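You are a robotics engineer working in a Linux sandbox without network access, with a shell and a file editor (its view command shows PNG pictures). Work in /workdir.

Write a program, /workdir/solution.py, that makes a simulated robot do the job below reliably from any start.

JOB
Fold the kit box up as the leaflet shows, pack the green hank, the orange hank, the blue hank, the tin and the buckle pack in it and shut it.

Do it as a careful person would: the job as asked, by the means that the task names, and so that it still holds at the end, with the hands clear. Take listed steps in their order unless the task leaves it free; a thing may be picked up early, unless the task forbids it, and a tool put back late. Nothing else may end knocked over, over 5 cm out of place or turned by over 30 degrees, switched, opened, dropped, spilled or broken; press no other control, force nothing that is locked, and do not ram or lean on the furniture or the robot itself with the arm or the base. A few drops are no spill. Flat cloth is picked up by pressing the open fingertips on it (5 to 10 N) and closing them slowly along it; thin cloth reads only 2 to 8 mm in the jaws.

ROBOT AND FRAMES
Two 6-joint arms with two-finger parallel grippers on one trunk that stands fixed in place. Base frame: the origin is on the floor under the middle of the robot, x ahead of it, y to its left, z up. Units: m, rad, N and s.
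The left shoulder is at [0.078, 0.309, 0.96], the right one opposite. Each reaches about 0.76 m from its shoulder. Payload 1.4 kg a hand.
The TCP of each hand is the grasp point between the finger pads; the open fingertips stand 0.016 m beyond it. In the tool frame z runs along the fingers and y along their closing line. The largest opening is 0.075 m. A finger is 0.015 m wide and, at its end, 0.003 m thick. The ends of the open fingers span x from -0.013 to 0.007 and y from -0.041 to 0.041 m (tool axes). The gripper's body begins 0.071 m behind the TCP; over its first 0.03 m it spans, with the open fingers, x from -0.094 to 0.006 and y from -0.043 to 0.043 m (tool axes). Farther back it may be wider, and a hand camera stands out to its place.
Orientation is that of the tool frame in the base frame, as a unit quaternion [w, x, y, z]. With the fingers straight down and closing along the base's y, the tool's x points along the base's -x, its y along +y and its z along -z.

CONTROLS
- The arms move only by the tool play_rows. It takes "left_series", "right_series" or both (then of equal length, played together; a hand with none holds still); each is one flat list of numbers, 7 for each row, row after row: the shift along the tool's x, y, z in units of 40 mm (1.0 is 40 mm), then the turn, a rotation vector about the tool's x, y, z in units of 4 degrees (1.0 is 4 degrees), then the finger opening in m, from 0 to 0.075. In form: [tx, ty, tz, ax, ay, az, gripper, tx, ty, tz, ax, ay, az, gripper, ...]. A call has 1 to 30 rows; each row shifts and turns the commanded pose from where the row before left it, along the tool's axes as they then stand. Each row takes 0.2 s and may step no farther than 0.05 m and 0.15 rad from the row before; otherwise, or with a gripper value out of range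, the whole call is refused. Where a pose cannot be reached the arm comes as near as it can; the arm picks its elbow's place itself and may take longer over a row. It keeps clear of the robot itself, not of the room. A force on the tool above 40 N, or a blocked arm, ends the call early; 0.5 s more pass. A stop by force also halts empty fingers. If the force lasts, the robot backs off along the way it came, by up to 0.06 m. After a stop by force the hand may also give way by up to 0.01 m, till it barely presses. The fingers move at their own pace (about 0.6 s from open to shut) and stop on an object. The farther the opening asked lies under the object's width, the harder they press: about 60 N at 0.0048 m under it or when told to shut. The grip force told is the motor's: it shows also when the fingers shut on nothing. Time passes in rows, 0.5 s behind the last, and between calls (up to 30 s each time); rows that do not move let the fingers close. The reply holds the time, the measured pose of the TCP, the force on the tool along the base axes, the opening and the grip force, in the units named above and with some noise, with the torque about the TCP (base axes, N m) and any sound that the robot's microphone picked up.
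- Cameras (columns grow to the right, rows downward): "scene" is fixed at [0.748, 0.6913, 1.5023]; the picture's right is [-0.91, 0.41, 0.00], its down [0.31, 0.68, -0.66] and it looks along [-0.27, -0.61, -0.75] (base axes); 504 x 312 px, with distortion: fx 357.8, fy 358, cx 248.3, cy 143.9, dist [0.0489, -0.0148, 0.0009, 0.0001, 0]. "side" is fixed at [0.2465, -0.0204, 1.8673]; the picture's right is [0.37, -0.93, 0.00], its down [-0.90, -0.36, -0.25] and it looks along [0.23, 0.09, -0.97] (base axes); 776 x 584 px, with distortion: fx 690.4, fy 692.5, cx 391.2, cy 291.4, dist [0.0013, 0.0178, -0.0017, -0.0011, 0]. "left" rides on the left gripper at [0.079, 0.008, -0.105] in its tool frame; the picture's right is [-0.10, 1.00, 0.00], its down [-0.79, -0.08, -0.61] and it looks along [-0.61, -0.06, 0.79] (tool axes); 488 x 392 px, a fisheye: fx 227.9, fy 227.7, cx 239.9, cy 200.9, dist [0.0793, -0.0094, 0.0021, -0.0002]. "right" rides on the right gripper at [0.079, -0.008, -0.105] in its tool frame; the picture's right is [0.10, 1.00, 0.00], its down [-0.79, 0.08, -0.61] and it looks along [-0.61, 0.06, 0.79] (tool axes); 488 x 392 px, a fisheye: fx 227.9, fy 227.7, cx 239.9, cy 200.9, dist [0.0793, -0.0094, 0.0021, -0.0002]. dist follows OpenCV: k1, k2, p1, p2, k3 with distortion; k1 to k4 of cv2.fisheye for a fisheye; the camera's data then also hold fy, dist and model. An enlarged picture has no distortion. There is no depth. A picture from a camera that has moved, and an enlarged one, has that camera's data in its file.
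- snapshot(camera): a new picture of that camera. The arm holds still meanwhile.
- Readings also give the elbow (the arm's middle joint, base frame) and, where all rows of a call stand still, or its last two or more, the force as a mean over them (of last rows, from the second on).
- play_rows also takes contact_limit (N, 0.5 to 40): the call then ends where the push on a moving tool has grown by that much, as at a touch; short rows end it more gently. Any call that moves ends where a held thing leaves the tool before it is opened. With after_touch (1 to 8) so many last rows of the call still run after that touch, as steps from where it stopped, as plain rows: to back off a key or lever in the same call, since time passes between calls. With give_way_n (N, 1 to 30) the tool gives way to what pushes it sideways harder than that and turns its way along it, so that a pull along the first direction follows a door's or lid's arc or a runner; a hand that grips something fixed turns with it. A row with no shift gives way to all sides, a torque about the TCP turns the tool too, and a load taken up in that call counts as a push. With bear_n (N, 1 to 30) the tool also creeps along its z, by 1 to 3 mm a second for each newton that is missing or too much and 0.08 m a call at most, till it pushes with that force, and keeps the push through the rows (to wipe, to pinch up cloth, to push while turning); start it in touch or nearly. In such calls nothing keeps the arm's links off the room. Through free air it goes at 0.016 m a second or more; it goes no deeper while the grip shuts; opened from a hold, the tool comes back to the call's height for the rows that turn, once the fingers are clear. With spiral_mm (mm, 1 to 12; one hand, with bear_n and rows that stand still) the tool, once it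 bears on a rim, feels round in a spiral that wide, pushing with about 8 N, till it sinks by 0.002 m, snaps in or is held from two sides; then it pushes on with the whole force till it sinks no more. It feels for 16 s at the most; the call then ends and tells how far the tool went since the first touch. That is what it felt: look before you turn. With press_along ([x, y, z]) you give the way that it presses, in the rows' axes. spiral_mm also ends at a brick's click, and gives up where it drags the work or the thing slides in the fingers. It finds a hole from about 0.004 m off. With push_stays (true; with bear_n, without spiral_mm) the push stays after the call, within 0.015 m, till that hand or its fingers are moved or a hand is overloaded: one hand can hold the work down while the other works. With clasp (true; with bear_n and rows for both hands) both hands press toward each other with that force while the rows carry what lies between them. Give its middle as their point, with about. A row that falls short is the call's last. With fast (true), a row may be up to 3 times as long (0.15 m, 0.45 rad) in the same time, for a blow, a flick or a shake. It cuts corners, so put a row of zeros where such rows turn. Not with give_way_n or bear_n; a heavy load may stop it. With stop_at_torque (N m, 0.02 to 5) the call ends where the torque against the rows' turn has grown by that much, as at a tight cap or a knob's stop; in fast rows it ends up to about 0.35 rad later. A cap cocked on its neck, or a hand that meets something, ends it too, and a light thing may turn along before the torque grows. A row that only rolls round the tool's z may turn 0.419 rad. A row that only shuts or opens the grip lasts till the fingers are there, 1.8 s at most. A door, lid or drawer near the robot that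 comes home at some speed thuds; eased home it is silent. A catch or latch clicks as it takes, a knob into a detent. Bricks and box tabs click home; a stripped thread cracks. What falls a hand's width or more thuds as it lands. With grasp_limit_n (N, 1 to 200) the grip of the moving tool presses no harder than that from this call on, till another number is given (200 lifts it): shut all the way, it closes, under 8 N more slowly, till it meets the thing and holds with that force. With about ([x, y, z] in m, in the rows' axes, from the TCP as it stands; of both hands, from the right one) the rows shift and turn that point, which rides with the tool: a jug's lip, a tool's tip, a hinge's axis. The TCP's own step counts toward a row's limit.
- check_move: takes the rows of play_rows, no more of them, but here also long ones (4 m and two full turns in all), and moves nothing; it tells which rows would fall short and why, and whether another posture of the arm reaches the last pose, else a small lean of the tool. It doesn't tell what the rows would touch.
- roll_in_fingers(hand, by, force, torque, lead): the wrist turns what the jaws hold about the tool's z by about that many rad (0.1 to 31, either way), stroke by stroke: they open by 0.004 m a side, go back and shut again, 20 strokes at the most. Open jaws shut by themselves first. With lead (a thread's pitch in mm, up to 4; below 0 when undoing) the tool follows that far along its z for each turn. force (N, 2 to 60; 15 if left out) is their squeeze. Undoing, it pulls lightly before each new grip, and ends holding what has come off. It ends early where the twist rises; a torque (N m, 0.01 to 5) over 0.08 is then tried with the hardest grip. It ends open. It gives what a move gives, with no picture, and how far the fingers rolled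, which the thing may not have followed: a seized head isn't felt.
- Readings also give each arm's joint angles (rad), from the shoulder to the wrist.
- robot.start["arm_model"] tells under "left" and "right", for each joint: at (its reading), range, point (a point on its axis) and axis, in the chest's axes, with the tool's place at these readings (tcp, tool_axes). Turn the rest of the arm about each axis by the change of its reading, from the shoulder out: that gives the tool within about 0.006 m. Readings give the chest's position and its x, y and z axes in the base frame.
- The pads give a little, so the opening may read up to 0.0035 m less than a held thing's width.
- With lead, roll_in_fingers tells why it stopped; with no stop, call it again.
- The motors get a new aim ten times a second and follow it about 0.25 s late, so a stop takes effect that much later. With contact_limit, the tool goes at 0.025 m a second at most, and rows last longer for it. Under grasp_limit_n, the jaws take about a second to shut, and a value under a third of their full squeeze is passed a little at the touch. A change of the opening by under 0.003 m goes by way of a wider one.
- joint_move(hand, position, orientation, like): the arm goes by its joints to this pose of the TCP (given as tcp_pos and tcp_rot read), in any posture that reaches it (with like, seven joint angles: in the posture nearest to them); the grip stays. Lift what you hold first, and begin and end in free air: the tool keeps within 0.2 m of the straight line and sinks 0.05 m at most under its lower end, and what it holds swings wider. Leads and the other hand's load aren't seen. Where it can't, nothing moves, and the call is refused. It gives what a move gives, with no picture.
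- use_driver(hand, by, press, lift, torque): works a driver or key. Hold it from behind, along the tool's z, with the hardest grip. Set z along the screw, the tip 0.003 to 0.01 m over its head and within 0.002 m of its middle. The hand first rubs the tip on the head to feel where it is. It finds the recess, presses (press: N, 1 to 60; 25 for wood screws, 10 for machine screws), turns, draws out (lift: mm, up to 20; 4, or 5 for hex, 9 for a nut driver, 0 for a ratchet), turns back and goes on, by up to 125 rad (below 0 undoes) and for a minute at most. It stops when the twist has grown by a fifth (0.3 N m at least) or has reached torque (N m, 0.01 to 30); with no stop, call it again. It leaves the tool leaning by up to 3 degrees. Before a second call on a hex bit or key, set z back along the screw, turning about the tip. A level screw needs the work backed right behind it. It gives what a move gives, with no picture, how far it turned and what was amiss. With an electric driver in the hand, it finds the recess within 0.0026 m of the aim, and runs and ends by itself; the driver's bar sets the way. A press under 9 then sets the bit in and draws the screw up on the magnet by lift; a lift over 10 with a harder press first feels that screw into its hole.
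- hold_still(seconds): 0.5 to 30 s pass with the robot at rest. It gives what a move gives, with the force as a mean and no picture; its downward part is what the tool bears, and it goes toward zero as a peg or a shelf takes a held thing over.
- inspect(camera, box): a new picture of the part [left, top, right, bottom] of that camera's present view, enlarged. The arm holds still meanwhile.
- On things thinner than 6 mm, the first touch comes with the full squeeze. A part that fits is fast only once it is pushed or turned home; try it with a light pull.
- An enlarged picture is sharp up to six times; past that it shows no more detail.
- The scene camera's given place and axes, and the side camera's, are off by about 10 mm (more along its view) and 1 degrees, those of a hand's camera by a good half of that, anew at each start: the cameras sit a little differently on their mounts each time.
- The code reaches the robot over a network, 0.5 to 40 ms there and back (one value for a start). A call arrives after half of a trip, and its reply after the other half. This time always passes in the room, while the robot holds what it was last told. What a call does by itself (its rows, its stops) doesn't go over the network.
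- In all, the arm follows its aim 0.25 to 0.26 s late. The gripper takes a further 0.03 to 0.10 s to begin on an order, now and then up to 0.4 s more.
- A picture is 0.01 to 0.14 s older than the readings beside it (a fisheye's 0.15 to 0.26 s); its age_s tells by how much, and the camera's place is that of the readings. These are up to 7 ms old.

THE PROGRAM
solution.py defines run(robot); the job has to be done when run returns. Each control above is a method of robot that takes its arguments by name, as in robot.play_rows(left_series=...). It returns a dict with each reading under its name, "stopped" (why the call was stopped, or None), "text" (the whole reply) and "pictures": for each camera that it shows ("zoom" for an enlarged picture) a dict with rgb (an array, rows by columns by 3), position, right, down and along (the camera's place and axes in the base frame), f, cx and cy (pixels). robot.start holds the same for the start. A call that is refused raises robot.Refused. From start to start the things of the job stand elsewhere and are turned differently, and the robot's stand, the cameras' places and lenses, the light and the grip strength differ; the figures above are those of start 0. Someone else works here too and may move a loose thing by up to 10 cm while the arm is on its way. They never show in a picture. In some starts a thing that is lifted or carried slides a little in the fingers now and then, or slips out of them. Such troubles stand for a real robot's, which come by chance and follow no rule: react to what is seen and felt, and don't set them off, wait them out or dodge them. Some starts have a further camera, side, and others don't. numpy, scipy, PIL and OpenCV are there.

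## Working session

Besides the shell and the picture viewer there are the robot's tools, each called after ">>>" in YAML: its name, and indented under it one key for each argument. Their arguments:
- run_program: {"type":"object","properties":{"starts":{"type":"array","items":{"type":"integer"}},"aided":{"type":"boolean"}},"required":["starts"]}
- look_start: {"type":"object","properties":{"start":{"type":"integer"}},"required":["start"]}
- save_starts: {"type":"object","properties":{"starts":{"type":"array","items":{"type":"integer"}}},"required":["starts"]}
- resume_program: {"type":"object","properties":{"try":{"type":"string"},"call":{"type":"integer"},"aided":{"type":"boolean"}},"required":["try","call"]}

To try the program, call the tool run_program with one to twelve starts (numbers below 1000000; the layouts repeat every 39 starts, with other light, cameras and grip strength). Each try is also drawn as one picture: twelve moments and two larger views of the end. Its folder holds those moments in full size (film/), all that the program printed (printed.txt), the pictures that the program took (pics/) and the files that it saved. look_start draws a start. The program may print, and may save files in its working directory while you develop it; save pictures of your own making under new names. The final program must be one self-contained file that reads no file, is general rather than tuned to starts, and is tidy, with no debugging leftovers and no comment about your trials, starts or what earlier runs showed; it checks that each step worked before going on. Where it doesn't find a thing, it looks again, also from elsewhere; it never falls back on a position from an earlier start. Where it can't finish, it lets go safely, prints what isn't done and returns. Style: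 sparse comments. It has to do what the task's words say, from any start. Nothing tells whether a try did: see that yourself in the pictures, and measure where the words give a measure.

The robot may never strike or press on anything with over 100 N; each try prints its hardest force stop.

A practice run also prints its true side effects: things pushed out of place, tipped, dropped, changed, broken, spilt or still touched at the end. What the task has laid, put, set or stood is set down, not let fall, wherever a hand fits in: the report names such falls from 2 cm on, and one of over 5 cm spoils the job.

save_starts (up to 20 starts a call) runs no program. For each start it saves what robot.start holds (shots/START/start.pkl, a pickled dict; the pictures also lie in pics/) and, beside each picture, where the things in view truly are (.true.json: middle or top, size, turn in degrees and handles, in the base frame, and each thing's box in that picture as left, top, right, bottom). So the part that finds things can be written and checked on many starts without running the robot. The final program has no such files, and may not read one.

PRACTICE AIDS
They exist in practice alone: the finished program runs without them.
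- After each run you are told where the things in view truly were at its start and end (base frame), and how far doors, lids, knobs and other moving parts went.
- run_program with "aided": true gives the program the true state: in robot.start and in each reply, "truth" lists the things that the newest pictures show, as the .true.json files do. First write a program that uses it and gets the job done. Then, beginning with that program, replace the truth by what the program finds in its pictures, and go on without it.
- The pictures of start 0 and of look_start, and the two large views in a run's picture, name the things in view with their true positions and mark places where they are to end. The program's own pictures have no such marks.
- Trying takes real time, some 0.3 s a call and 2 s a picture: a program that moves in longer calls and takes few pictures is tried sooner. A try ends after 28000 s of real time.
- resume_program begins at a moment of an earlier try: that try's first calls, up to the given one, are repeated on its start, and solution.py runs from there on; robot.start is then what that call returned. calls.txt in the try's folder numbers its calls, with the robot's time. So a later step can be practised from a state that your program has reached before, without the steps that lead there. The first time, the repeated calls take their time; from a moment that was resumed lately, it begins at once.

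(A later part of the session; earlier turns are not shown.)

View /workdir/pics/a.png

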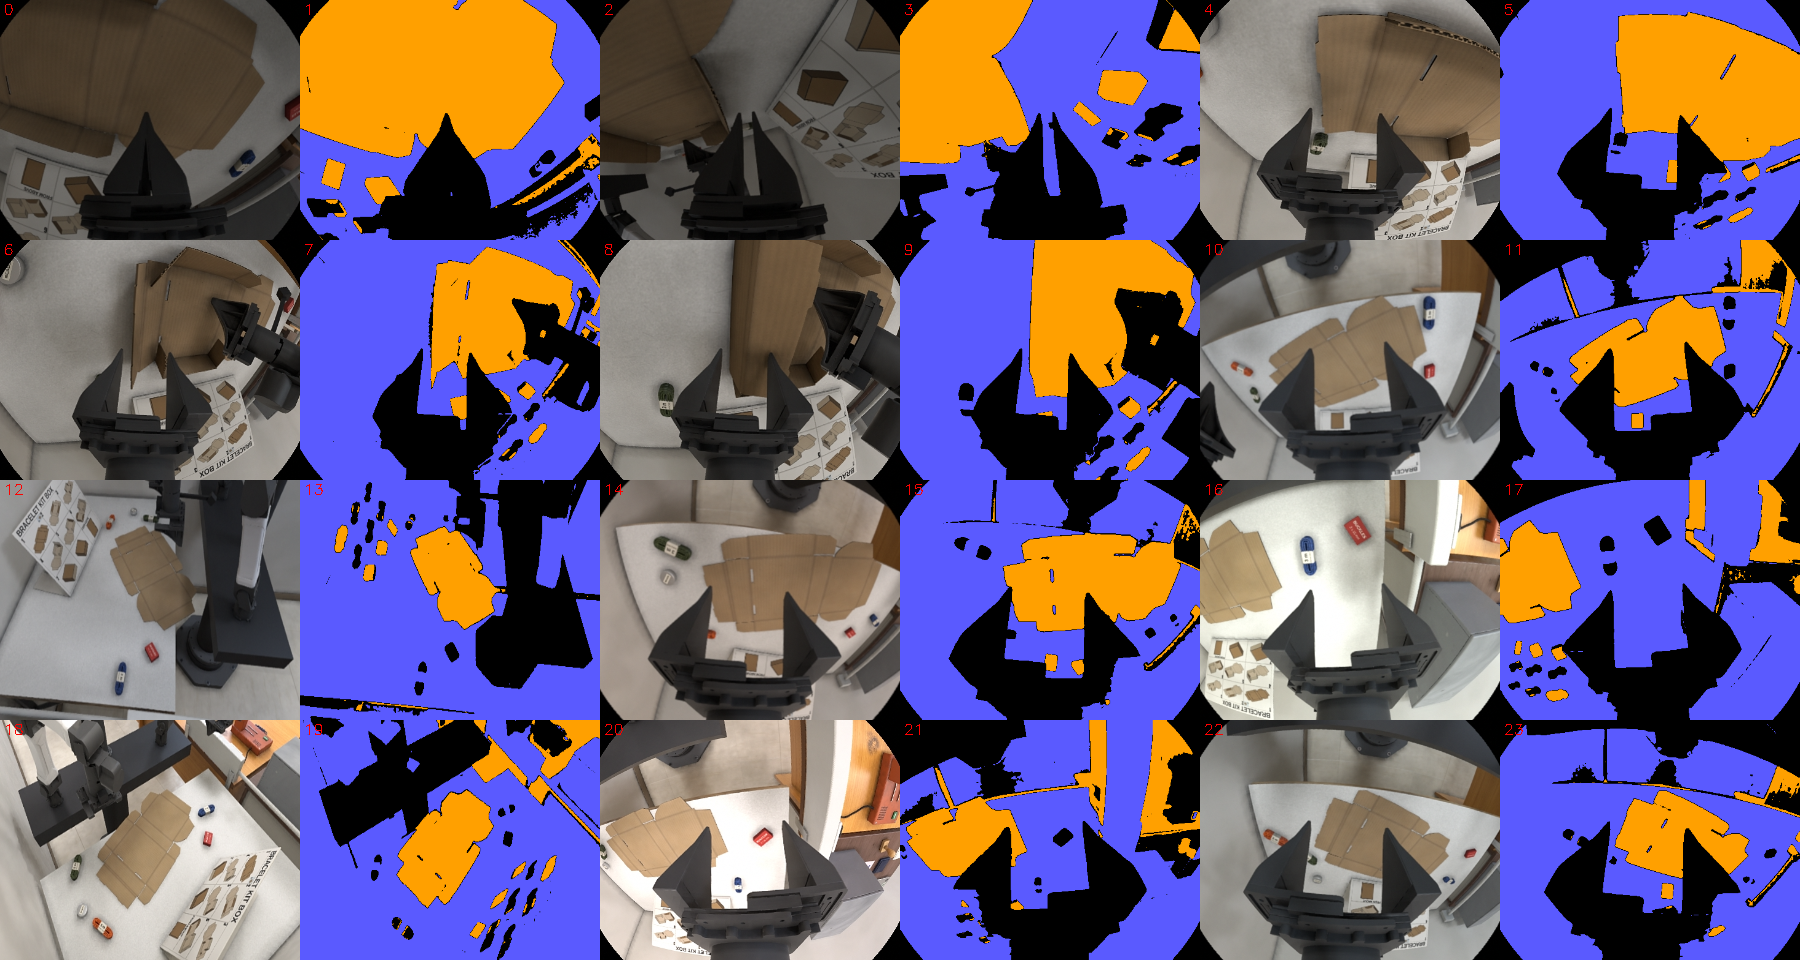

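```bash
cd /workdir; wc -l src/*.py dev/*.py; cat src/a_geometry.py src/b_box.py
```

```text
  178 src/a_geometry.py
   99 src/b_box.py
  218 src/c_world.py
  240 src/d_rig.py
  328 src/f_fold.py
   66 dev/base.py
  212 dev/core.py
   11 dev/dry.py
   71 dev/exp.py
   67 dev/h.py
    8 dev/last.py
    3 dev/lib.py
   29 dev/mock.py
   75 dev/model.py
    7 dev/t1.py
   14 dev/t2.py
   22 dev/t3.py
   14 dev/t4.py
   20 dev/t5.py
    6 dev/t6.py
   11 dev/t7.py
 1699 total
"""Folds the kit box, packs it and shuts it."""
import itertools
import re
from collections import namedtuple
from functools import partial

import cv2
import numpy as np
from scipy.spatial.transform import Rotation

rad, deg, norm = np.radians, np.degrees, np.linalg.norm
EX, EY, EZ = np.eye(3)
HANDS = ("left", "right")
JOINTS = [0, 1, 3, 4, 5, 6]
TABLE = 0.74
TIP = 0.016
OPEN = 0.075


class Trouble(Exception):
    pass


def mm(a):
    return np.array(a, float) / 1000


def unit(v):
    v = np.asarray(v, float)
    return v / (norm(v, axis=-1, keepdims=True) + 1e-12)


def skew(v):
    return np.array([[0, -v[2], v[1]], [v[2], 0, -v[0]], [-v[1], v[0], 0]])


def expm(v):
    return cv2.Rodrigues(np.asarray(v, float))[0]


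def logm(R):
    return Rotation.from_matrix(R).as_rotvec()


def turn(axis, degrees):
    return expm(unit(axis) * rad(degrees))


def turns(axis, angles):
    K, a = skew(axis), np.asarray(angles)[..., None, None]
    return np.eye(3) + np.sin(a) * K + (1 - np.cos(a)) * (K @ K)


def axes(z, y):
    z = unit(z)
    y = unit(y - z * np.dot(y, z))
    return np.c_[np.cross(y, z), y, z]


def wrap(a):
    return (a + np.pi) % (2 * np.pi) - np.pi


def hand_spheres(width):
    """Centre and radius of the spheres that cover a hand, in its tool frame."""
    rows = [(x, y, -90, 27) for x in (-70, -18) for y in (-29, 29)]
    rows += [(-45, 0, -125, 36), (81, 0, -108, 26), (50, 0, -115, 14), (20, 0, -120, 12)]
    for x, y, z, r in ((-38, 12, -56, 17), (-10, 11, -45, 15), (-8, 5, -20, 12), (-4, 2, -3, 9), (-3, 1.5, 10, 6)):
        rows += [(x, side * (width * 500 + y), z, r) for side in (-1, 1)]
    return mm(rows)


class Arm:
    """Kinematics of one arm as its motors read."""

    def __init__(self, model, chest):
        self.q0 = np.array(model["at"])[JOINTS]
        self.limits = np.array(model["range"])[JOINTS]
        self.points = np.array(model["point"])[JOINTS] + chest
        self.axes = unit(np.array(model["axis"])[JOINTS])
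        self.p = np.array(model["tcp"]) + chest
        u, _, v = np.linalg.svd(np.array(model["tool_axes"]).T)
        self.R = u @ v
        P, A = self.points, self.axes
        self.out = unit(np.cross(A[1], EZ))
        self.wrist = P[5] + A[5] * (A[5] @ (P[4] - P[5]))
        fore = unit(P[3] - P[2])
        bow = P[2] + 0.06 * turn(A[1], -76) @ fore
        nose = unit(P[4] - self.wrist)
        self.body = [(1, P[1] + (P[2] - P[1]) * s, 0.042) for s in (0.3, 0.55, 0.8)]
        self.body += [(2, P[2], 0.055), (2, bow, 0.055)]
        self.body += [(2, bow + (P[3] - bow) * s, 0.04) for s in (0.25, 0.45, 0.65, 0.83, 1)]
        self.body += [(3, self.wrist + nose * 0.062, 0.04), (3, (P[3] + self.wrist) / 2 + nose * 0.035, 0.035),
                      (4, self.wrist, 0.038)]

    def fk(self, q, full=False):
        R, t, P, A = np.eye(3), np.zeros(3), [], []
        for point, axis, angle in zip(self.points, self.axes, q - self.q0):
            P.append(R @ point + t)
            A.append(R @ axis)
            E = expm(axis * angle)
            t, R = t + R @ (point - E @ point), R @ E
        pose = R @ self.p + t, R @ self.R
        return (*pose, np.array(P), np.array(A)) if full else pose

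    def jacobian(self, q):
        p, R, P, A = self.fk(q, True)
        return p, R, np.vstack([np.cross(A, p - P).T, A.T])

    def ik(self, p, R):
        """Joint angles for many poses, and how far each stays inside the joints' ranges (rad)."""
        p, R = np.reshape(p, (-1, 3)), np.reshape(R, (-1, 3, 3))
        P, A = self.points, self.axes
        wrist = p + R @ (self.R.T @ (self.wrist - self.p)) - P[0]
        swing = wrap(np.arctan2(wrist[:, 1], wrist[:, 0]) - np.arctan2(self.out[1], self.out[0]))
        back = turns(EZ, -swing)
        M = back @ R @ self.R.T

        def flat(v):
            return v @ self.out + 1j * v[..., 2]

        z = M @ A[5]
        side = A[1] @ np.cross(A[4], A[5])
        d5 = (np.arcsin(np.clip(z @ A[1], -1, 1)) - np.arcsin(A[1] @ A[5])) * np.sign(side)
        E5 = turns(A[4], d5)
        pitch = -np.angle(flat(z) / flat(E5 @ A[5]))
        rest = (turns(A[1], pitch) @ E5).transpose(0, 2, 1) @ M @ A[4]
        d6 = np.arctan2(np.cross(A[4], rest) @ A[5], rest @ A[4])
        goal = flat(np.einsum("nij,nj->ni", back, wrist) + P[0] - P[1]) - flat(self.wrist - P[3]) * np.exp(-1j * pitch)
        upper, fore = flat(P[2] - P[1]), flat(P[3] - P[2])
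        cos = (abs(goal) ** 2 - abs(upper) ** 2 - abs(fore) ** 2) / (2 * abs(upper) * abs(fore))
        d3 = np.arccos(cos.clip(-1, 1)) + np.angle(fore / upper)
        d2 = -np.angle(goal / (upper + fore * np.exp(-1j * d3)))
        middle = self.limits.mean(1)
        q = middle + wrap(self.q0 + np.c_[swing * A[0][2], d2, d3, pitch - d2 - d3, d5, d6] - middle)
        room = np.minimum(q - self.limits[:, 0], self.limits[:, 1] - q).min(1)
        return q, np.minimum(room, np.where(cos < 1, np.arccos(cos.clip(-1, 1)), 1 - cos) - 0.3)

    def refine(self, p, R, q):
        for _ in range(20):
            a, B, J = self.jacobian(q)
            miss = np.r_[p - a, 0.2 * logm(R @ B.T)]
            if norm(miss) < 5e-5:
                break
            J[3:] *= 0.2
            q = q + J.T @ np.linalg.solve(J @ J.T + 1e-4 * np.eye(6), miss)
        return q

    def spheres(self, Q, width=OPEN):
        """Centres (pose, sphere, 3) and radii of the spheres that cover the arm and its hand."""
        Q = np.reshape(Q, (-1, 6)) - self.q0
        R, t, links = np.eye(3), np.zeros(3), []
        for point, axis, angles in zip(self.points, self.axes, Q.T):
            E = turns(axis, angles)
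            t, R = t + (R @ (point - E @ point)[..., None])[..., 0], R @ E
            links.append((R, t))
        hand = hand_spheres(width)
        parts = self.body + [(5, self.p + self.R @ s[:3], s[3]) for s in hand]
        return np.stack([links[k][0] @ c + links[k][1] for k, c, _ in parts], 1), np.array([r for *_, r in parts])


def project(camera, points):
    view = np.array([camera["right"], camera["down"], camera["along"]])
    x, y, z = np.moveaxis((np.asarray(points, float) - camera["position"]) @ view.T, -1, 0)
    k = camera.get("dist")
    if camera.get("model") == "fisheye":
        r = np.hypot(x, y) + 1e-12
        a = np.arctan2(r, z)
        scale = a * np.polyval([k[3], k[2], k[1], k[0], 1], a * a) / r
        u, v = x * scale, y * scale
    else:
        u, v = x / np.maximum(z, 1e-3), y / np.maximum(z, 1e-3)
        if k is not None:
            r2 = np.minimum(u * u + v * v, 2)
            g = np.polyval([k[4], k[1], k[0], 1], r2)
            u, v = (u * g + 2 * k[2] * u * v + k[3] * (r2 + 2 * u * u),
                    v * g + k[2] * (r2 + 2 * v * v) + 2 * k[3] * u * v)
    return np.stack([camera["f"] * u + camera["cx"], camera.get("fy", camera["f"]) * v + camera["cy"]], -1)


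# The blank, in its own frame: the origin under the middle of the base, y toward the lid.
CARD = 0.003
Panel = namedtuple("Panel", "parent pivot axis outline")


def cut_panels():
    def panel(parent, pivot, axis, outline):
        return Panel(parent, np.r_[mm(pivot), CARD / 2], np.r_[axis, 0.0], mm(outline))

    def mirrored(half):
        return half + [(-x, y) for x, y in half[::-1]]

    tabs = [(39, -193), (41, -196), (71, -196), (73, -193), (96, -193), (98.6, -141.4)]
    panels = {
        "base": panel(None, (0, 0), (0, 0), mirrored([(101.5, -81.5), (101.5, 81.5)])),
        "front wall": panel("base", (0, -81.5), (-1, 0), mirrored([(103, -135.5), (103, -81.5)])),
        "wall top": panel("front wall", (0, -134.5), (-1, 0), mirrored([(98.6, -141.4), (98.8, -134.5)])),
        "inner wall": panel("wall top", (0, -141.4), (-1, 0), mirrored(tabs)),
        "back wall": panel("base", (0, 81.5), (1, 0), mirrored([(101.5, 81.5), (101.5, 135.5)])),
        "lid": panel("back wall", (0, 134.5), (1, 0), mirrored([(98, 134.5), (98, 289)])),
        "flap": panel("lid", (0, 287.6), (1, 0), mirrored([(92.6, 287.6), (80.6, 333)]))}
    side = np.array([(101.5, -79), (154.5, -79), (154.5, 79), (101.5, 79)])
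    ear = np.array([(105, 78.3), (153, 78.3), (153, 118.5), (143, 138.2), (105, 138.2)])
    wing = np.array([(97, 141.3), (106, 143), (115.2, 149), (124.5, 159.5), (133.3, 173.5), (142, 190.8),
                     (142, 263.9), (97, 281)])
    for s, word in ((-1, "left"), (1, "right")):
        panels[f"{word} side"] = panel("base", (s * 101.5, 0), (0, -s), side * [s, 1])
        panels[f"{word} front ear"] = panel(f"{word} side", (0, -78.3), (-1, 0), ear * [s, -1])
        panels[f"{word} back ear"] = panel(f"{word} side", (0, 78.3), (1, 0), ear * [s, 1])
        panels[f"{word} wing"] = panel("lid", (s * 97, 0), (0, -s), wing * [s, 1])
    return panels


def rim(outline, step=0.006):
    """Points along an outline, each with its outward direction."""
    ends = np.roll(outline, -1, 0)
    sense = np.sign(np.sum(outline[:, 0] * ends[:, 1] - outline[:, 1] * ends[:, 0]))
    rows = []
    for a, b in zip(outline, ends):
        length, d = norm(b - a), unit(b - a)
        if length > 0.008:
            n = max(1, int(length / step))
            along = 0.002 + (np.arange(n) + 0.5) / n * (length - 0.004)
            rows += [(*(a + d * s), sense * d[1], -sense * d[0]) for s in along]
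    return np.array(rows)


PANELS = cut_panels()
CREASES = list(PANELS)[1:]
RIMS = {name: rim(p.outline) for name, p in PANELS.items()}
HULLS = {name: cv2.convexHull(p.outline.astype(np.float32))[:, 0].astype(float) for name, p in PANELS.items()}


def fold(angles, R=np.eye(3), t=np.zeros(3)):
    """Each panel's turn and shift for these crease angles (degrees), with the base at R, t."""
    places = {"base": (R, t)}
    for name in CREASES:
        panel = PANELS[name]
        R, t = places[panel.parent]
        E = turn(panel.axis, angles.get(name, 0))
        places[name] = R @ E, t + R @ (panel.pivot - E @ panel.pivot)
    return places


def inside(hull, points):
    d = np.roll(hull, -1, 0) - hull
    return (d[:, 0] * (points[:, None, 1] - hull[:, 1]) >= d[:, 1] * (points[:, None, 0] - hull[:, 0])).all(1)


def cast(places, eye, points):
    """The nearest panel on each ray from the eye through a point, and its distance as a share of the point's."""
    share, who = np.full(len(points), np.inf), np.full(len(points), -1)
    for i, (name, (R, t)) in enumerate(places.items()):
        e, rays = R.T @ (eye - t), (points - eye) @ R
        for z in (0, CARD):
            s = (z - e[2]) / (rays[:, 2] + 1e-12)
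            hit = (s > 0) & (s < share) & inside(HULLS[name], e[:2] + s[:, None] * rays[:, :2])
            share[hit], who[hit] = s[hit], i
    return who, share


def slabs(places):
    """The panels as blocks: axes, middle and half sizes."""
    blocks = []
    for name, (R, t) in places.items():
        low, high = np.r_[PANELS[name].outline.min(0), 0], np.r_[PANELS[name].outline.max(0), CARD]
        blocks.append((R, R @ (low + high) / 2 + t, (high - low) / 2))
    return blocks


def gaps(blocks, centres, radii):
    """For each pose, the least gap between its spheres and the blocks."""
    gap = np.full(len(centres), 1.0)
    for R, middle, half in blocks:
        d = abs((centres - middle) @ R) - half
        gap = np.minimum(gap, (norm(np.maximum(d, 0), axis=-1) + np.minimum(d.max(-1), 0) - radii).min(-1))
    return gap
```

```bash
cd /workdir; cat src/c_world.py src/d_rig.py
```

```text
ARM_ERRORS = 22
BOX = 2 * ARM_ERRORS
APEXES = np.array([[0.0057, -0.0395, TIP], [0.0057, 0.0395, TIP]])


def placed(view, position, A):
    return {**view, "position": position, "right": A[:, 0], "down": A[:, 1], "along": A[:, 2]}


def sample(image, pixels):
    pixels = pixels.astype(np.float32)
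    return cv2.remap(image, pixels[..., 0], pixels[..., 1], cv2.INTER_LINEAR)


def balanced(view):
    """The picture in units of the table's white."""
    image = view["rgb"].astype(np.float32)
    light = image.sum(2) + 1
    pale = (np.ptp(image, axis=2) < 0.073 * light) & (light > np.percentile(light, 70))
    return image / (np.median(image[pale], 0) if pale.sum() > 50 else np.float32(200))


def find_fingertips(view):
    """Where the open fingers end in their own camera's picture, or None."""
    expected = project(placed(view, view["mount"], view["axes"]), APEXES)
    light, found = view["rgb"].astype(np.float32).max(2), []
    for x, y in expected.astype(int):
        patch = cv2.resize(light[y - 30:y + 45, x - 30:x + 31], None, fx=4, fy=4, interpolation=cv2.INTER_CUBIC)
        level = (np.percentile(patch[-60:], 20) + np.percentile(patch[:120], 30)) / 2
        labels = cv2.connectedComponents((patch < level).astype(np.uint8))[1]
        low = labels[-8:][labels[-8:] > 0]
        if not len(low):
            return None
        rows, columns = np.nonzero(labels == np.bincount(low).argmax())
        top = rows.min()
        if top < 8 or np.ptp(columns[rows < top + 16]) > 48:
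            return None
        found.append([(columns[rows < top + 8].mean() + 0.5) / 4 + x - 30.5, top / 4 + y - 30.5])
    split = np.diff(found - expected, axis=0)[0]
    return np.array(found) if abs(split[0]) < 18 and abs(split[1]) < 4.5 else None


class World:
    """A Kalman filter over both arms' errors, the box's place and its crease angles.

    An arm's errors are its joints' offsets and sag, its foot's shift and tilt, and its camera's shift and tilt.
    """

    def __init__(self, arms):
        self.arms = arms
        arm = [0.01, 0.012, 0.012, 0.04, 0.04, 0.04, *rad([0.08, 0.1, 0.4, 0.7]), *[0.0015] * 3, 0.008, 0.014, 0.004,
               0.004, 0.004, 0.006, *[0.011] * 3]
        self.P = np.diag(np.square(arm * 2 + [0.01, 0.01, 0.03] + [1e-3] * len(CREASES)))
        self.x = np.zeros(len(self.P))

    def errors(self, hand):
        return self.x[HANDS.index(hand) * ARM_ERRORS:][:ARM_ERRORS]

    def weight_moments(self, hand, q):
        p, R, P, A = self.arms[hand].fk(q, True)
        centres = np.array([(P[1] + P[2]) / 2, (P[2] + P[3]) / 2, P[4], P[5], p + R @ [-0.04, 0, -0.09]])
        weights = np.array([13.7, 9.8, 4.4, 3.9, 6.9])
        levers = np.array([weights[j - 1:] @ (centres[j - 1:] - P[j]) for j in (1, 2, 3, 4)])
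        return A[1:5, 1] * levers[:, 0] - A[1:5, 0] * levers[:, 1]

    def tool(self, hand, q, slopes=False):
        """The tool's true pose at these joint readings, and how it moves with the arm's errors."""
        arm, e, moments = self.arms[hand], self.errors(hand), self.weight_moments(hand, q)
        p, R, J = arm.jacobian(q + e[:6] + np.r_[0, e[6:10] * moments, 0])
        E, foot = expm(e[13:16]), arm.points[0]
        p, R = foot + E @ (p - foot) + e[10:13], E @ R
        if not slopes:
            return p, R
        stand = np.eye(6)
        stand[:3, 3:] = -skew(p - foot)
        return p, R, np.hstack([J, J[:, 1:5] * moments, stand])

    def readings(self, hand, p, R, q):
        """The joint readings, near q, at which the tool truly has this pose."""
        limits = self.arms[hand].limits
        for _ in range(30):
            a, B, J = self.tool(hand, q, True)
            miss = np.r_[p - a, 0.2 * logm(R @ B.T)]
            if norm(miss) < 1e-4:
                break
            J = J[:, :6] * np.repeat([1, 0.2], 3)[:, None]
            step = J.T @ np.linalg.solve(J @ J.T + 1e-4 * np.eye(6), miss)
            q = np.clip(q + step * min(1, 0.5 / abs(step).max()), limits[:, 0] + 0.02, limits[:, 1] - 0.02)
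        if norm(miss) > 0.008:
            raise Trouble(f"the {hand} hand cannot reach its aim")
        return q

    def camera(self, view):
        """A hand picture's camera at its true place, and how that place moves with the state."""
        e, k = self.errors(view["hand"]), HANDS.index(view["hand"]) * ARM_ERRORS
        p, R, J = self.tool(view["hand"], view["q"], True)
        position = p + R @ (view["mount"] + e[16:19])
        J[:3] -= skew(position - p) @ J[3:]
        H = np.zeros((6, len(self.x)))
        H[:, k:k + 16], H[:3, k + 16:k + 19], H[3:, k + 19:k + 22] = J, R, R
        return placed(view, position, R @ expm(e[19:22]) @ view["axes"]), H

    def frame(self, box=None):
        box = self.x[BOX:] if box is None else box
        return expm(EZ * box[2]), np.array([box[0], box[1], TABLE])

    def angles(self, box=None):
        return dict(zip(CREASES, deg((self.x[BOX:] if box is None else box)[3:])))

    def places(self, box=None):
        return fold(self.angles(box), *self.frame(box))

    def loosen(self, shift, degrees):
        k = np.arange(BOX, BOX + 3)
        self.P[k, k] += np.square([shift, shift, rad(degrees)])

    def expect(self, crease, degrees, spread):
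        i = BOX + 3 + CREASES.index(crease)
        self.P[i], self.P[:, i] = 0, 0
        self.x[i], self.P[i, i] = rad(degrees), rad(spread) ** 2

    def see_fingertips(self, view):
        found = find_fingertips(view)
        if found is None:
            return

        def expected(e):
            return project(placed(view, view["mount"] + e[:3], expm(e[3:]) @ view["axes"]), APEXES).ravel()

        k, before = HANDS.index(view["hand"]) * ARM_ERRORS + 16, self.x.copy()
        for _ in range(3):
            e, H = self.x[k:k + 6], np.zeros((4, len(self.x)))
            H[:, k:k + 6] = np.array([(expected(e + d) - expected(e)) / 1e-5 for d in np.eye(6) * 1e-5]).T
            gain = self.P @ H.T @ np.linalg.inv(H @ self.P @ H.T + np.eye(4) * 0.16)
            self.x = before + gain @ (found.ravel() - expected(e) + H @ (self.x - before))
        self.P -= gain @ H @ self.P

    def silhouette(self, camera, box):
        """Points on the card's edges that stand against the table: place, direction, outward normal and panel."""
        places, eye, rows = self.places(box), camera["position"], []
        for i, (name, (R, t)) in enumerate(places.items()):
            at, out, e = RIMS[name][:, :2], RIMS[name][:, 2:], R.T @ (eye - t)
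            z = np.where((((e[:2] - at) * out).sum(1) > 0) == (e[2] > CARD / 2), 0, CARD)
            rows.append((np.c_[at, z] @ R.T + t, np.c_[-out[:, 1], out[:, 0], 0 * z] @ R.T,
                         np.c_[out, z / CARD - 0.5] @ R.T, np.full(len(z), i)))
        X, D, out, who = map(np.concatenate, zip(*rows))
        N = unit(np.cross(D, X - eye))
        N *= np.sign((N * out).sum(1))[:, None]
        pixels, size = project(camera, X), np.array(camera["rgb"].shape[1::-1])
        keep = ((pixels > 4) & (pixels < size - 5)).all(1) & (unit(X - eye) @ camera["along"] > 0.2)
        for beside in (0.003, 0.022):
            keep[keep] = cast(places, eye, (X + N * norm(X - eye, axis=1)[:, None] * beside)[keep])[0] < 0
        return X[keep], D[keep], N[keep], who[keep]

    def motion(self, X, who, box):
        """How points on the panels move with the box's place and creases."""
        places, M = self.places(box), np.zeros((len(X), 3, len(box)))
        M[:, 0, 0] = M[:, 1, 1] = 1
        M[:, :, 2] = np.cross(EZ, X - places["base"][1])
        for i, name in enumerate(PANELS):
            own = who == i
            while name != "base" and own.any():
                panel = PANELS[name]
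                R, t = places[panel.parent]
                M[own, :, 3 + CREASES.index(name)] = np.cross(R @ panel.axis, X[own] - R @ panel.pivot - t)
                name = panel.parent
        return M

    def fit(self, view, reaches=(20, 14, 10, 7, 5, 3, 2, 2)):
        """Fits the card's silhouette to a hand picture; gives how many edge points matched."""
        image = balanced(view)
        brown, light = image[..., 0] - image[..., 2], image.mean(2)
        first, H = self.camera(view)
        H = np.vstack([H, np.eye(len(self.x))[BOX:]])
        S = H @ self.P @ H.T + np.diag(np.square([0.0006] * 3 + [0.0025] * 3 + [1e-5] * (len(H) - 6)))
        prior, d = np.linalg.inv(S), np.zeros(len(H))
        for reach in reaches:
            A = expm(d[3:6]) @ np.c_[first["right"], first["down"], first["along"]]
            camera, box = placed(first, first["position"] + d[:3], A), self.x[BOX:] + d[6:]
            X, D, N, who = self.silhouette(camera, box)
            if len(X) < 10:
                return 0
            pixels = project(camera, X)
            G = np.stack([(project(camera, X + e) - pixels) / 1e-4 for e in np.eye(3) * 1e-4], 2)
            normal = unit(np.einsum("nij,nj->ni", G, D))[:, ::-1] * [1, -1]
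            normal *= np.sign(np.einsum("ni,nij,nj->n", normal, G, N))[:, None]
            g = np.einsum("ni,nij->nj", normal, G)
            J = np.c_[-g, -np.cross(X - camera["position"], g), np.einsum("nj,njk->nk", g, self.motion(X, who, box))]
            offset, found = find_edges(brown, light, pixels, normal, reach)
            step = np.zeros(len(d))
            for _ in range(4):
                miss = offset - J @ step
                weight = found / (1 + (miss / (0.3 * reach)) ** 2) / (0.5 * reach) ** 2
                information = J.T @ (J * weight[:, None]) + prior
                step = np.linalg.solve(information, J.T @ (weight * offset) - prior @ d)
            d += step
        matched = int((found & (abs(miss) < 1)).sum())
        if matched > 25:
            gain = self.P @ H.T @ prior
            self.x = self.x + gain @ d
            self.P = self.P - gain @ (S - np.linalg.inv(information)) @ gain.T
            self.P = (self.P + self.P.T) / 2
        return matched


def find_edges(brown, light, pixels, normal, reach):
    """How far along each normal the card gives way to the table, and whether it does."""
    steps = np.arange(-reach - 4, reach + 4.01, 0.5)
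    lines = pixels[:, None] + steps[None, :, None] * normal[:, None]
    B, L = cv2.GaussianBlur(sample(brown, lines), (9, 1), 1.6), sample(light, lines)
    before, after = B[:, 1:-15], B[:, 15:-1]
    drop = (B[:, 6:-10] - B[:, 10:-6]) * ((L[:, 15:-1] > 0.45) & (before > 0.1) & (after < 0.6 * before)) + 1e-6
    best = (drop * (1 - 0.3 * (steps[8:-8] / reach) ** 2)).argmax(1)
    k, i = best.clip(1, drop.shape[1] - 2), np.arange(len(best))
    a, b, c = drop[i, k - 1], drop[i, k], drop[i, k + 1]
    return steps[k + 8] + 0.5 * np.clip(0.5 * (a - c) / (a - 2 * b + c - 1e-9), -1, 1), (b > 0.04) & (best == k)


# An aim for a hand: the TCP's true pose, the opening, and the force and torque that the tool is to exert.
Key = namedtuple("Key", "p R width push", defaults=(None, np.zeros(6)))
STIFFNESS = np.array([80, 80, 80, 10, 10, 10.0])
FRICTION_LAG = np.array([0.005, 0.014, 0.009, 0.006, 0.008, 0.008])
DOWN = axes(-EZ, EY)
TABLE_TOP = (np.eye(3), EZ * (TABLE - 0.5), np.array([2, 2, 0.5]))
TRUNK = [(np.eye(3), np.array([0, 0, 0.86]), np.array([0.158, 0.45, 0.06]))]
TRUNK += [(np.eye(3), np.array([0.06, y, 1]), np.array([0.075, 0.06, 0.12])) for y in (-0.3, 0.3)]
FOREARM, FINGERS = 7, 6


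def other(hand):
    return HANDS[hand == "left"]


def between(a, b, step=0.06):
    return np.linspace(a, b, int(abs(b - a).max() / step) + 2)


class Rig:
    """Moves the arms along joint paths, leading the soft joints by their friction and by the force wanted."""

    def __init__(self, robot):
        self.robot = robot
        chest = np.array(robot.start["chest position"])
        self.arms = {h: Arm(robot.start["arm_model"][h], chest) for h in HANDS}
        self.world = World(self.arms)
        self.q, self.furniture, self.loose, self.carrying = {}, [], {}, False
        self.note(robot.start)
        self.aim = dict(self.q)
        self.lead, self.bend, self.push = ({h: np.zeros(6) for h in HANDS} for _ in range(3))
        self.width = {h: min(OPEN, robot.start[h + "_width"]) for h in HANDS}

    def note(self, reply):
        self.reply = reply
        for h in HANDS:
            R = Rotation.from_quat(np.roll(reply[h + "_tcp_rot"], -1)).as_matrix()
            self.q[h] = self.arms[h].refine(reply[h + "_tcp_pos"], R, np.array(reply[h + "_joint angles"])[JOINTS])

    def pose(self, hand):
        return self.world.tool(hand, self.q[hand])

    def opening(self, hand):
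        return self.reply[hand + "_width"]

    def view(self, hand):
        picture = self.robot.snapshot(camera=hand)["pictures"][hand]
        p, R = self.arms[hand].fk(self.q[hand])
        return {**picture, "hand": hand, "q": self.q[hand], "mount": R.T @ (picture["position"] - p),
                "axes": R.T @ np.c_[picture["right"], picture["down"], picture["along"]]}

    def sent(self, hand):
        return self.aim[hand] + self.lead[hand] + self.bend[hand]

    def bending(self, hand, q, push):
        return self.arms[hand].jacobian(q)[2].T @ push / STIFFNESS if push.any() else np.zeros(6)

    def series(self, hand, Q, widths):
        poses = [self.arms[hand].fk(q) for q in Q]
        return np.array([[*(R.T @ (b - a) / 0.04), *(logm(R.T @ B) / rad(4)), np.clip(w, 0, OPEN)]
                         for (a, R), (b, B), w in zip(poses, poses[1:], widths)]).round(5)

    def send(self, sent, widths, **options):
        """Plays the steps between these joint aims, split where they are too long for a row."""
        scale = 3 if options.get("fast") else 1
        while len(next(iter(widths.values()))):
            rows = {h: self.series(h, sent[h][:31], widths[h]) for h in sent}
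            long = np.flatnonzero(np.any([(norm(r[:, :3], axis=1) > 1.24 * scale) |
                                          (norm(r[:, 3:6], axis=1) > 2.13 * scale) for r in rows.values()], 0))
            if len(long):
                sent = {h: np.insert(Q, long + 1, (Q[long] + Q[long + 1]) / 2, 0) for h, Q in sent.items()}
                widths = {h: np.insert(w, long, w[long]) for h, w in widths.items()}
                continue
            self.note(self.robot.play_rows(**{h + "_series": r.ravel().tolist() for h, r in rows.items()}, **options))
            why = self.reply["stopped"] or ("short" in self.reply["text"] and "an arm fell short of its aim")
            slip = why and "held thing left" in why and not self.carrying and re.search(r"row (\d+)", why)
            if why and not slip:
                for h in rows:
                    self.aim[h] = self.q[h]
                    self.lead[h], self.bend[h], self.push[h] = np.zeros((3, 6))
                raise Trouble(why)
            done = max(1, int(slip.group(1)) - 1) if slip else 30
            widths = {h: w[min(done, len(w) - bool(slip)):] for h, w in widths.items()}
            sent = {h: np.vstack([self.q[h] if slip else Q[-len(widths[h]) - 1], Q[len(Q) - len(widths[h]):]])
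                    for h, Q in sent.items()}

    def play(self, paths, **options):
        """Plays each hand's rows of joint angles, opening and push."""
        count = max(map(len, paths.values()))
        sent, widths = {}, {}
        for h, path in paths.items():
            path = path + path[-1:] * (count - len(path))
            sent[h], widths[h] = [self.sent(h)], np.array([row[1] for row in path], float)
            for q, self.width[h], self.push[h] in path:
                self.lead[h] = np.clip(self.lead[h] + 3 * (q - self.aim[h]), -FRICTION_LAG, FRICTION_LAG)
                self.aim[h], self.bend[h] = q, self.bending(h, q, self.push[h])
                sent[h].append(self.sent(h))
        self.send({h: np.array(Q) for h, Q in sent.items()}, widths, **options)

    def line(self, hand, keys, speed=0.12, spin=0.5):
        """Rows along straight pieces through the keys."""
        q, width, push, rows = self.aim[hand], self.width[hand], self.push[hand], []
        p, R = self.world.tool(hand, q)
        for key in keys:
            twist, before, after = logm(key.R @ R.T), width, width if key.width is None else key.width
            seconds = max(norm(key.p - p) / speed, norm(twist) / spin, norm(key.push - push) / 25)
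            n = max(1, round(seconds / 0.2 + 0.3))
            for s in np.arange(1, n + 1) / n:
                q = self.world.readings(hand, p + (key.p - p) * s, expm(twist * s) @ R, q)
                wanted = before + (after - before) * s
                if s == 1 or min(abs(wanted - width), abs(wanted - after)) > 0.0032:
                    width = wanted
                rows.append((q, width, push + (key.push - push) * s))
            p, R, push = key.p, key.R, key.push
        return rows

    def steps(self, hand, keys):
        """One row for each key."""
        q, rows = self.aim[hand], []
        for key in keys:
            q = self.world.readings(hand, key.p, key.R, q)
            rows.append((q, key.width, key.push))
        return rows

    def move(self, hand, keys, speed=0.12, spin=0.5, rest=0, **options):
        rows = self.line(hand, keys, speed, spin)
        self.play({hand: rows + rows[-1:] * rest}, **options)

    def settle(self, hand, tolerance=0.0015):
        """Trims the lead until the arm, in free air, stands at its aim."""
        for _ in range(2):
            arm, miss, lead = self.arms[hand], self.aim[hand] - self.q[hand], self.lead[hand]
            if norm(arm.fk(self.aim[hand])[0] - arm.fk(self.q[hand])[0]) < tolerance:
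                return
            before = self.sent(hand)
            trimmed = np.where(miss * lead > 0, lead + 0.8 * miss, np.sign(miss) * FRICTION_LAG * 0.8)
            self.lead[hand] = np.where(abs(miss) < 0.0012, lead, trimmed).clip(-2 * FRICTION_LAG, 2 * FRICTION_LAG)
            self.send({hand: np.array([before, self.sent(hand)])}, {hand: np.array([self.width[hand]])})

    def obstacles(self):
        return [TABLE_TOP, *self.furniture, *self.loose.values()]

    def clearance(self, hand, Q, width, blocks):
        centres, radii = self.arms[hand].spheres(Q + self.world.errors(hand)[:6], width)
        return np.minimum(gaps(blocks, centres, radii), gaps(TRUNK, centres[:, FOREARM:], radii[FOREARM:]) + 0.015)

    def apart(self, left, right, widths=(OPEN, OPEN)):
        """The gap between the arms at each pair of joint angles."""
        (a, r), (b, s) = self.arms["left"].spheres(left, widths[0]), self.arms["right"].spheres(right, widths[1])
        return (norm(a[:, :, None] - b[:, None], axis=3) - r[:, None] - s).min((1, 2))

    def solve(self, hand, key):
        q = self.arms[hand].ik(key.p, key.R)[0][0] - self.world.errors(hand)[:6]
        return self.world.readings(hand, key.p, key.R, q)

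    def parked(self, hand):
        side = 1 if hand == "left" else -1
        return Key(np.array([0.33, side * 0.33, TABLE + 0.23]), turn(EY, -15) @ DOWN)

    def route(self, hand, goal, width):
        """The shortest clear way to these joint angles, as a chain of postures."""
        arm, start = self.arms[hand], self.aim[hand]
        blocks = self.obstacles() + slabs(self.world.places())

        def lifted(q):
            p, R = arm.fk(q)
            Q, room = arm.ik([p + EZ * z - R[:, 2] * z / 2 for z in (0.03, 0.06, 0.1)], [R] * 3)
            return [[]] + [[above] for above in Q[room > 0.02]]

        def cost(chain):
            return sum(abs(b - a).max() + 0.1 for a, b in zip(chain, chain[1:]))

        park = self.solve(hand, self.parked(hand))
        middles = [[], [(start + goal) / 4 + park / 2], [np.r_[park[:5], (start[5] + goal[5]) / 2]], [park]]
        chains = [[start, *a, *m, *b, goal] for a in lifted(start) for m in middles for b in lifted(goal)]
        ends = self.clearance(hand, np.array([start, goal]), width, blocks)
        best = -1, None
        for chain in sorted(chains, key=cost):
            Q = np.vstack([between(a, b) for a, b in zip(chain, chain[1:])])
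            away = abs(Q[:, None] - [start, goal]).max(2)
            wanted = np.minimum(0.035, (ends - 0.003 + 0.05 * away).min(1))
            slack = (self.clearance(hand, Q, width, blocks) - wanted).min()
            if slack >= 0:
                return chain
            best = max(best, (slack, chain), key=lambda pair: pair[0])
        if best[0] < -0.015:
            raise Trouble(f"no clear way for the {hand} hand")
        return best[1]

    def pace(self, hand, chain, speed):
        rows = []
        for a, b in zip(chain, chain[1:]):
            steps = self.series(hand, np.linspace(a, b, 9), np.zeros(8))
            n = max(norm(steps[:, :3], axis=1).max(), norm(steps[:, 3:6], axis=1).max() / 2) * 8 / speed
            rows += list(np.linspace(a, b, int(n) + 2)[1:])
        return rows

    def go(self, goals, speed=1.6):
        """Takes the hands through free air to these keys, together or one behind the other."""
        widths = {h: self.width[h] if h not in goals or goals[h].width is None else goals[h].width for h in HANDS}
        ways = {h: [self.aim[h]] for h in HANDS}
        for h, key in goals.items():
            ways[h] = self.pace(h, self.route(h, self.solve(h, key), max(widths[h], self.width[h])), speed)
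        for wait, first in itertools.product((0, 3, 6, 12, 30), HANDS):
            late = other(first)
            timed = {first: ways[first], late: [self.aim[late]] * min(wait, len(ways[first])) + ways[late]}
            count = max(map(len, timed.values()))
            timed = {h: np.array(Q + Q[-1:] * (count + 2 - len(Q))) for h, Q in timed.items()}
            gap = self.apart(*(timed[h] + self.bend[h] for h in HANDS), [widths[h] for h in HANDS])
            if gap.min() > min(0.02, gap[0] - 0.004, gap[-1] - 0.004) and gap[-1] > 0.005:
                paths = {h: [(q, widths[h], np.zeros(6)) for q in timed[h]] for h in goals}
                return self.play(paths, **({"fast": True} if speed > 1 else {}))
        if all(norm(self.pose(h)[0] - self.parked(h).p) < 0.05 for h in goals):
            raise Trouble("the arms are in each other's way")
        for h in goals:
            self.go({h: self.parked(h)}, speed)
        self.go(goals, speed)

    def rate(self, hand, keys, blocks, beside=None):
        """The true and the sent joint angles for these keys, and their margin to limits and obstacles (1 is ample)."""
        arm, e = self.arms[hand], self.world.errors(hand)
        true, room = arm.ik([k.p - e[10:13] for k in keys], [k.R for k in keys])
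        if room.min() < -0.05:
            return None, room.min() - 1
        bend = np.array([self.bending(hand, q, k.push) for q, k in zip(true, keys)])
        sent = true - e[:6] + bend
        room = min(room.min() + 0.05, (sent - arm.limits[:, 0]).min(), (arm.limits[:, 1] - sent).min())
        width = max(k.width or 0 for k in keys)
        centres, radii = arm.spheres(true, width)
        gap = min(gaps(blocks, centres[:, :-FINGERS - 2], radii[:-FINGERS - 2]).min(),
                  gaps(self.furniture, centres, radii).min())
        Q = np.stack([true, sent])
        centres, radii = arm.spheres(Q, width)
        gap = min(gap, gaps(TRUNK, centres[:, FOREARM:], radii[FOREARM:]).min() + 0.004)
        for mine, theirs in zip(Q, () if beside is None else beside):
            pair = (mine, theirs) if hand == "left" else (theirs, mine)
            gap = min(gap, self.apart(*pair, (0.04, 0.04)).min() - 0.006)
        return Q, min((room - 0.04) / 0.2, gap / 0.02, 1)
```

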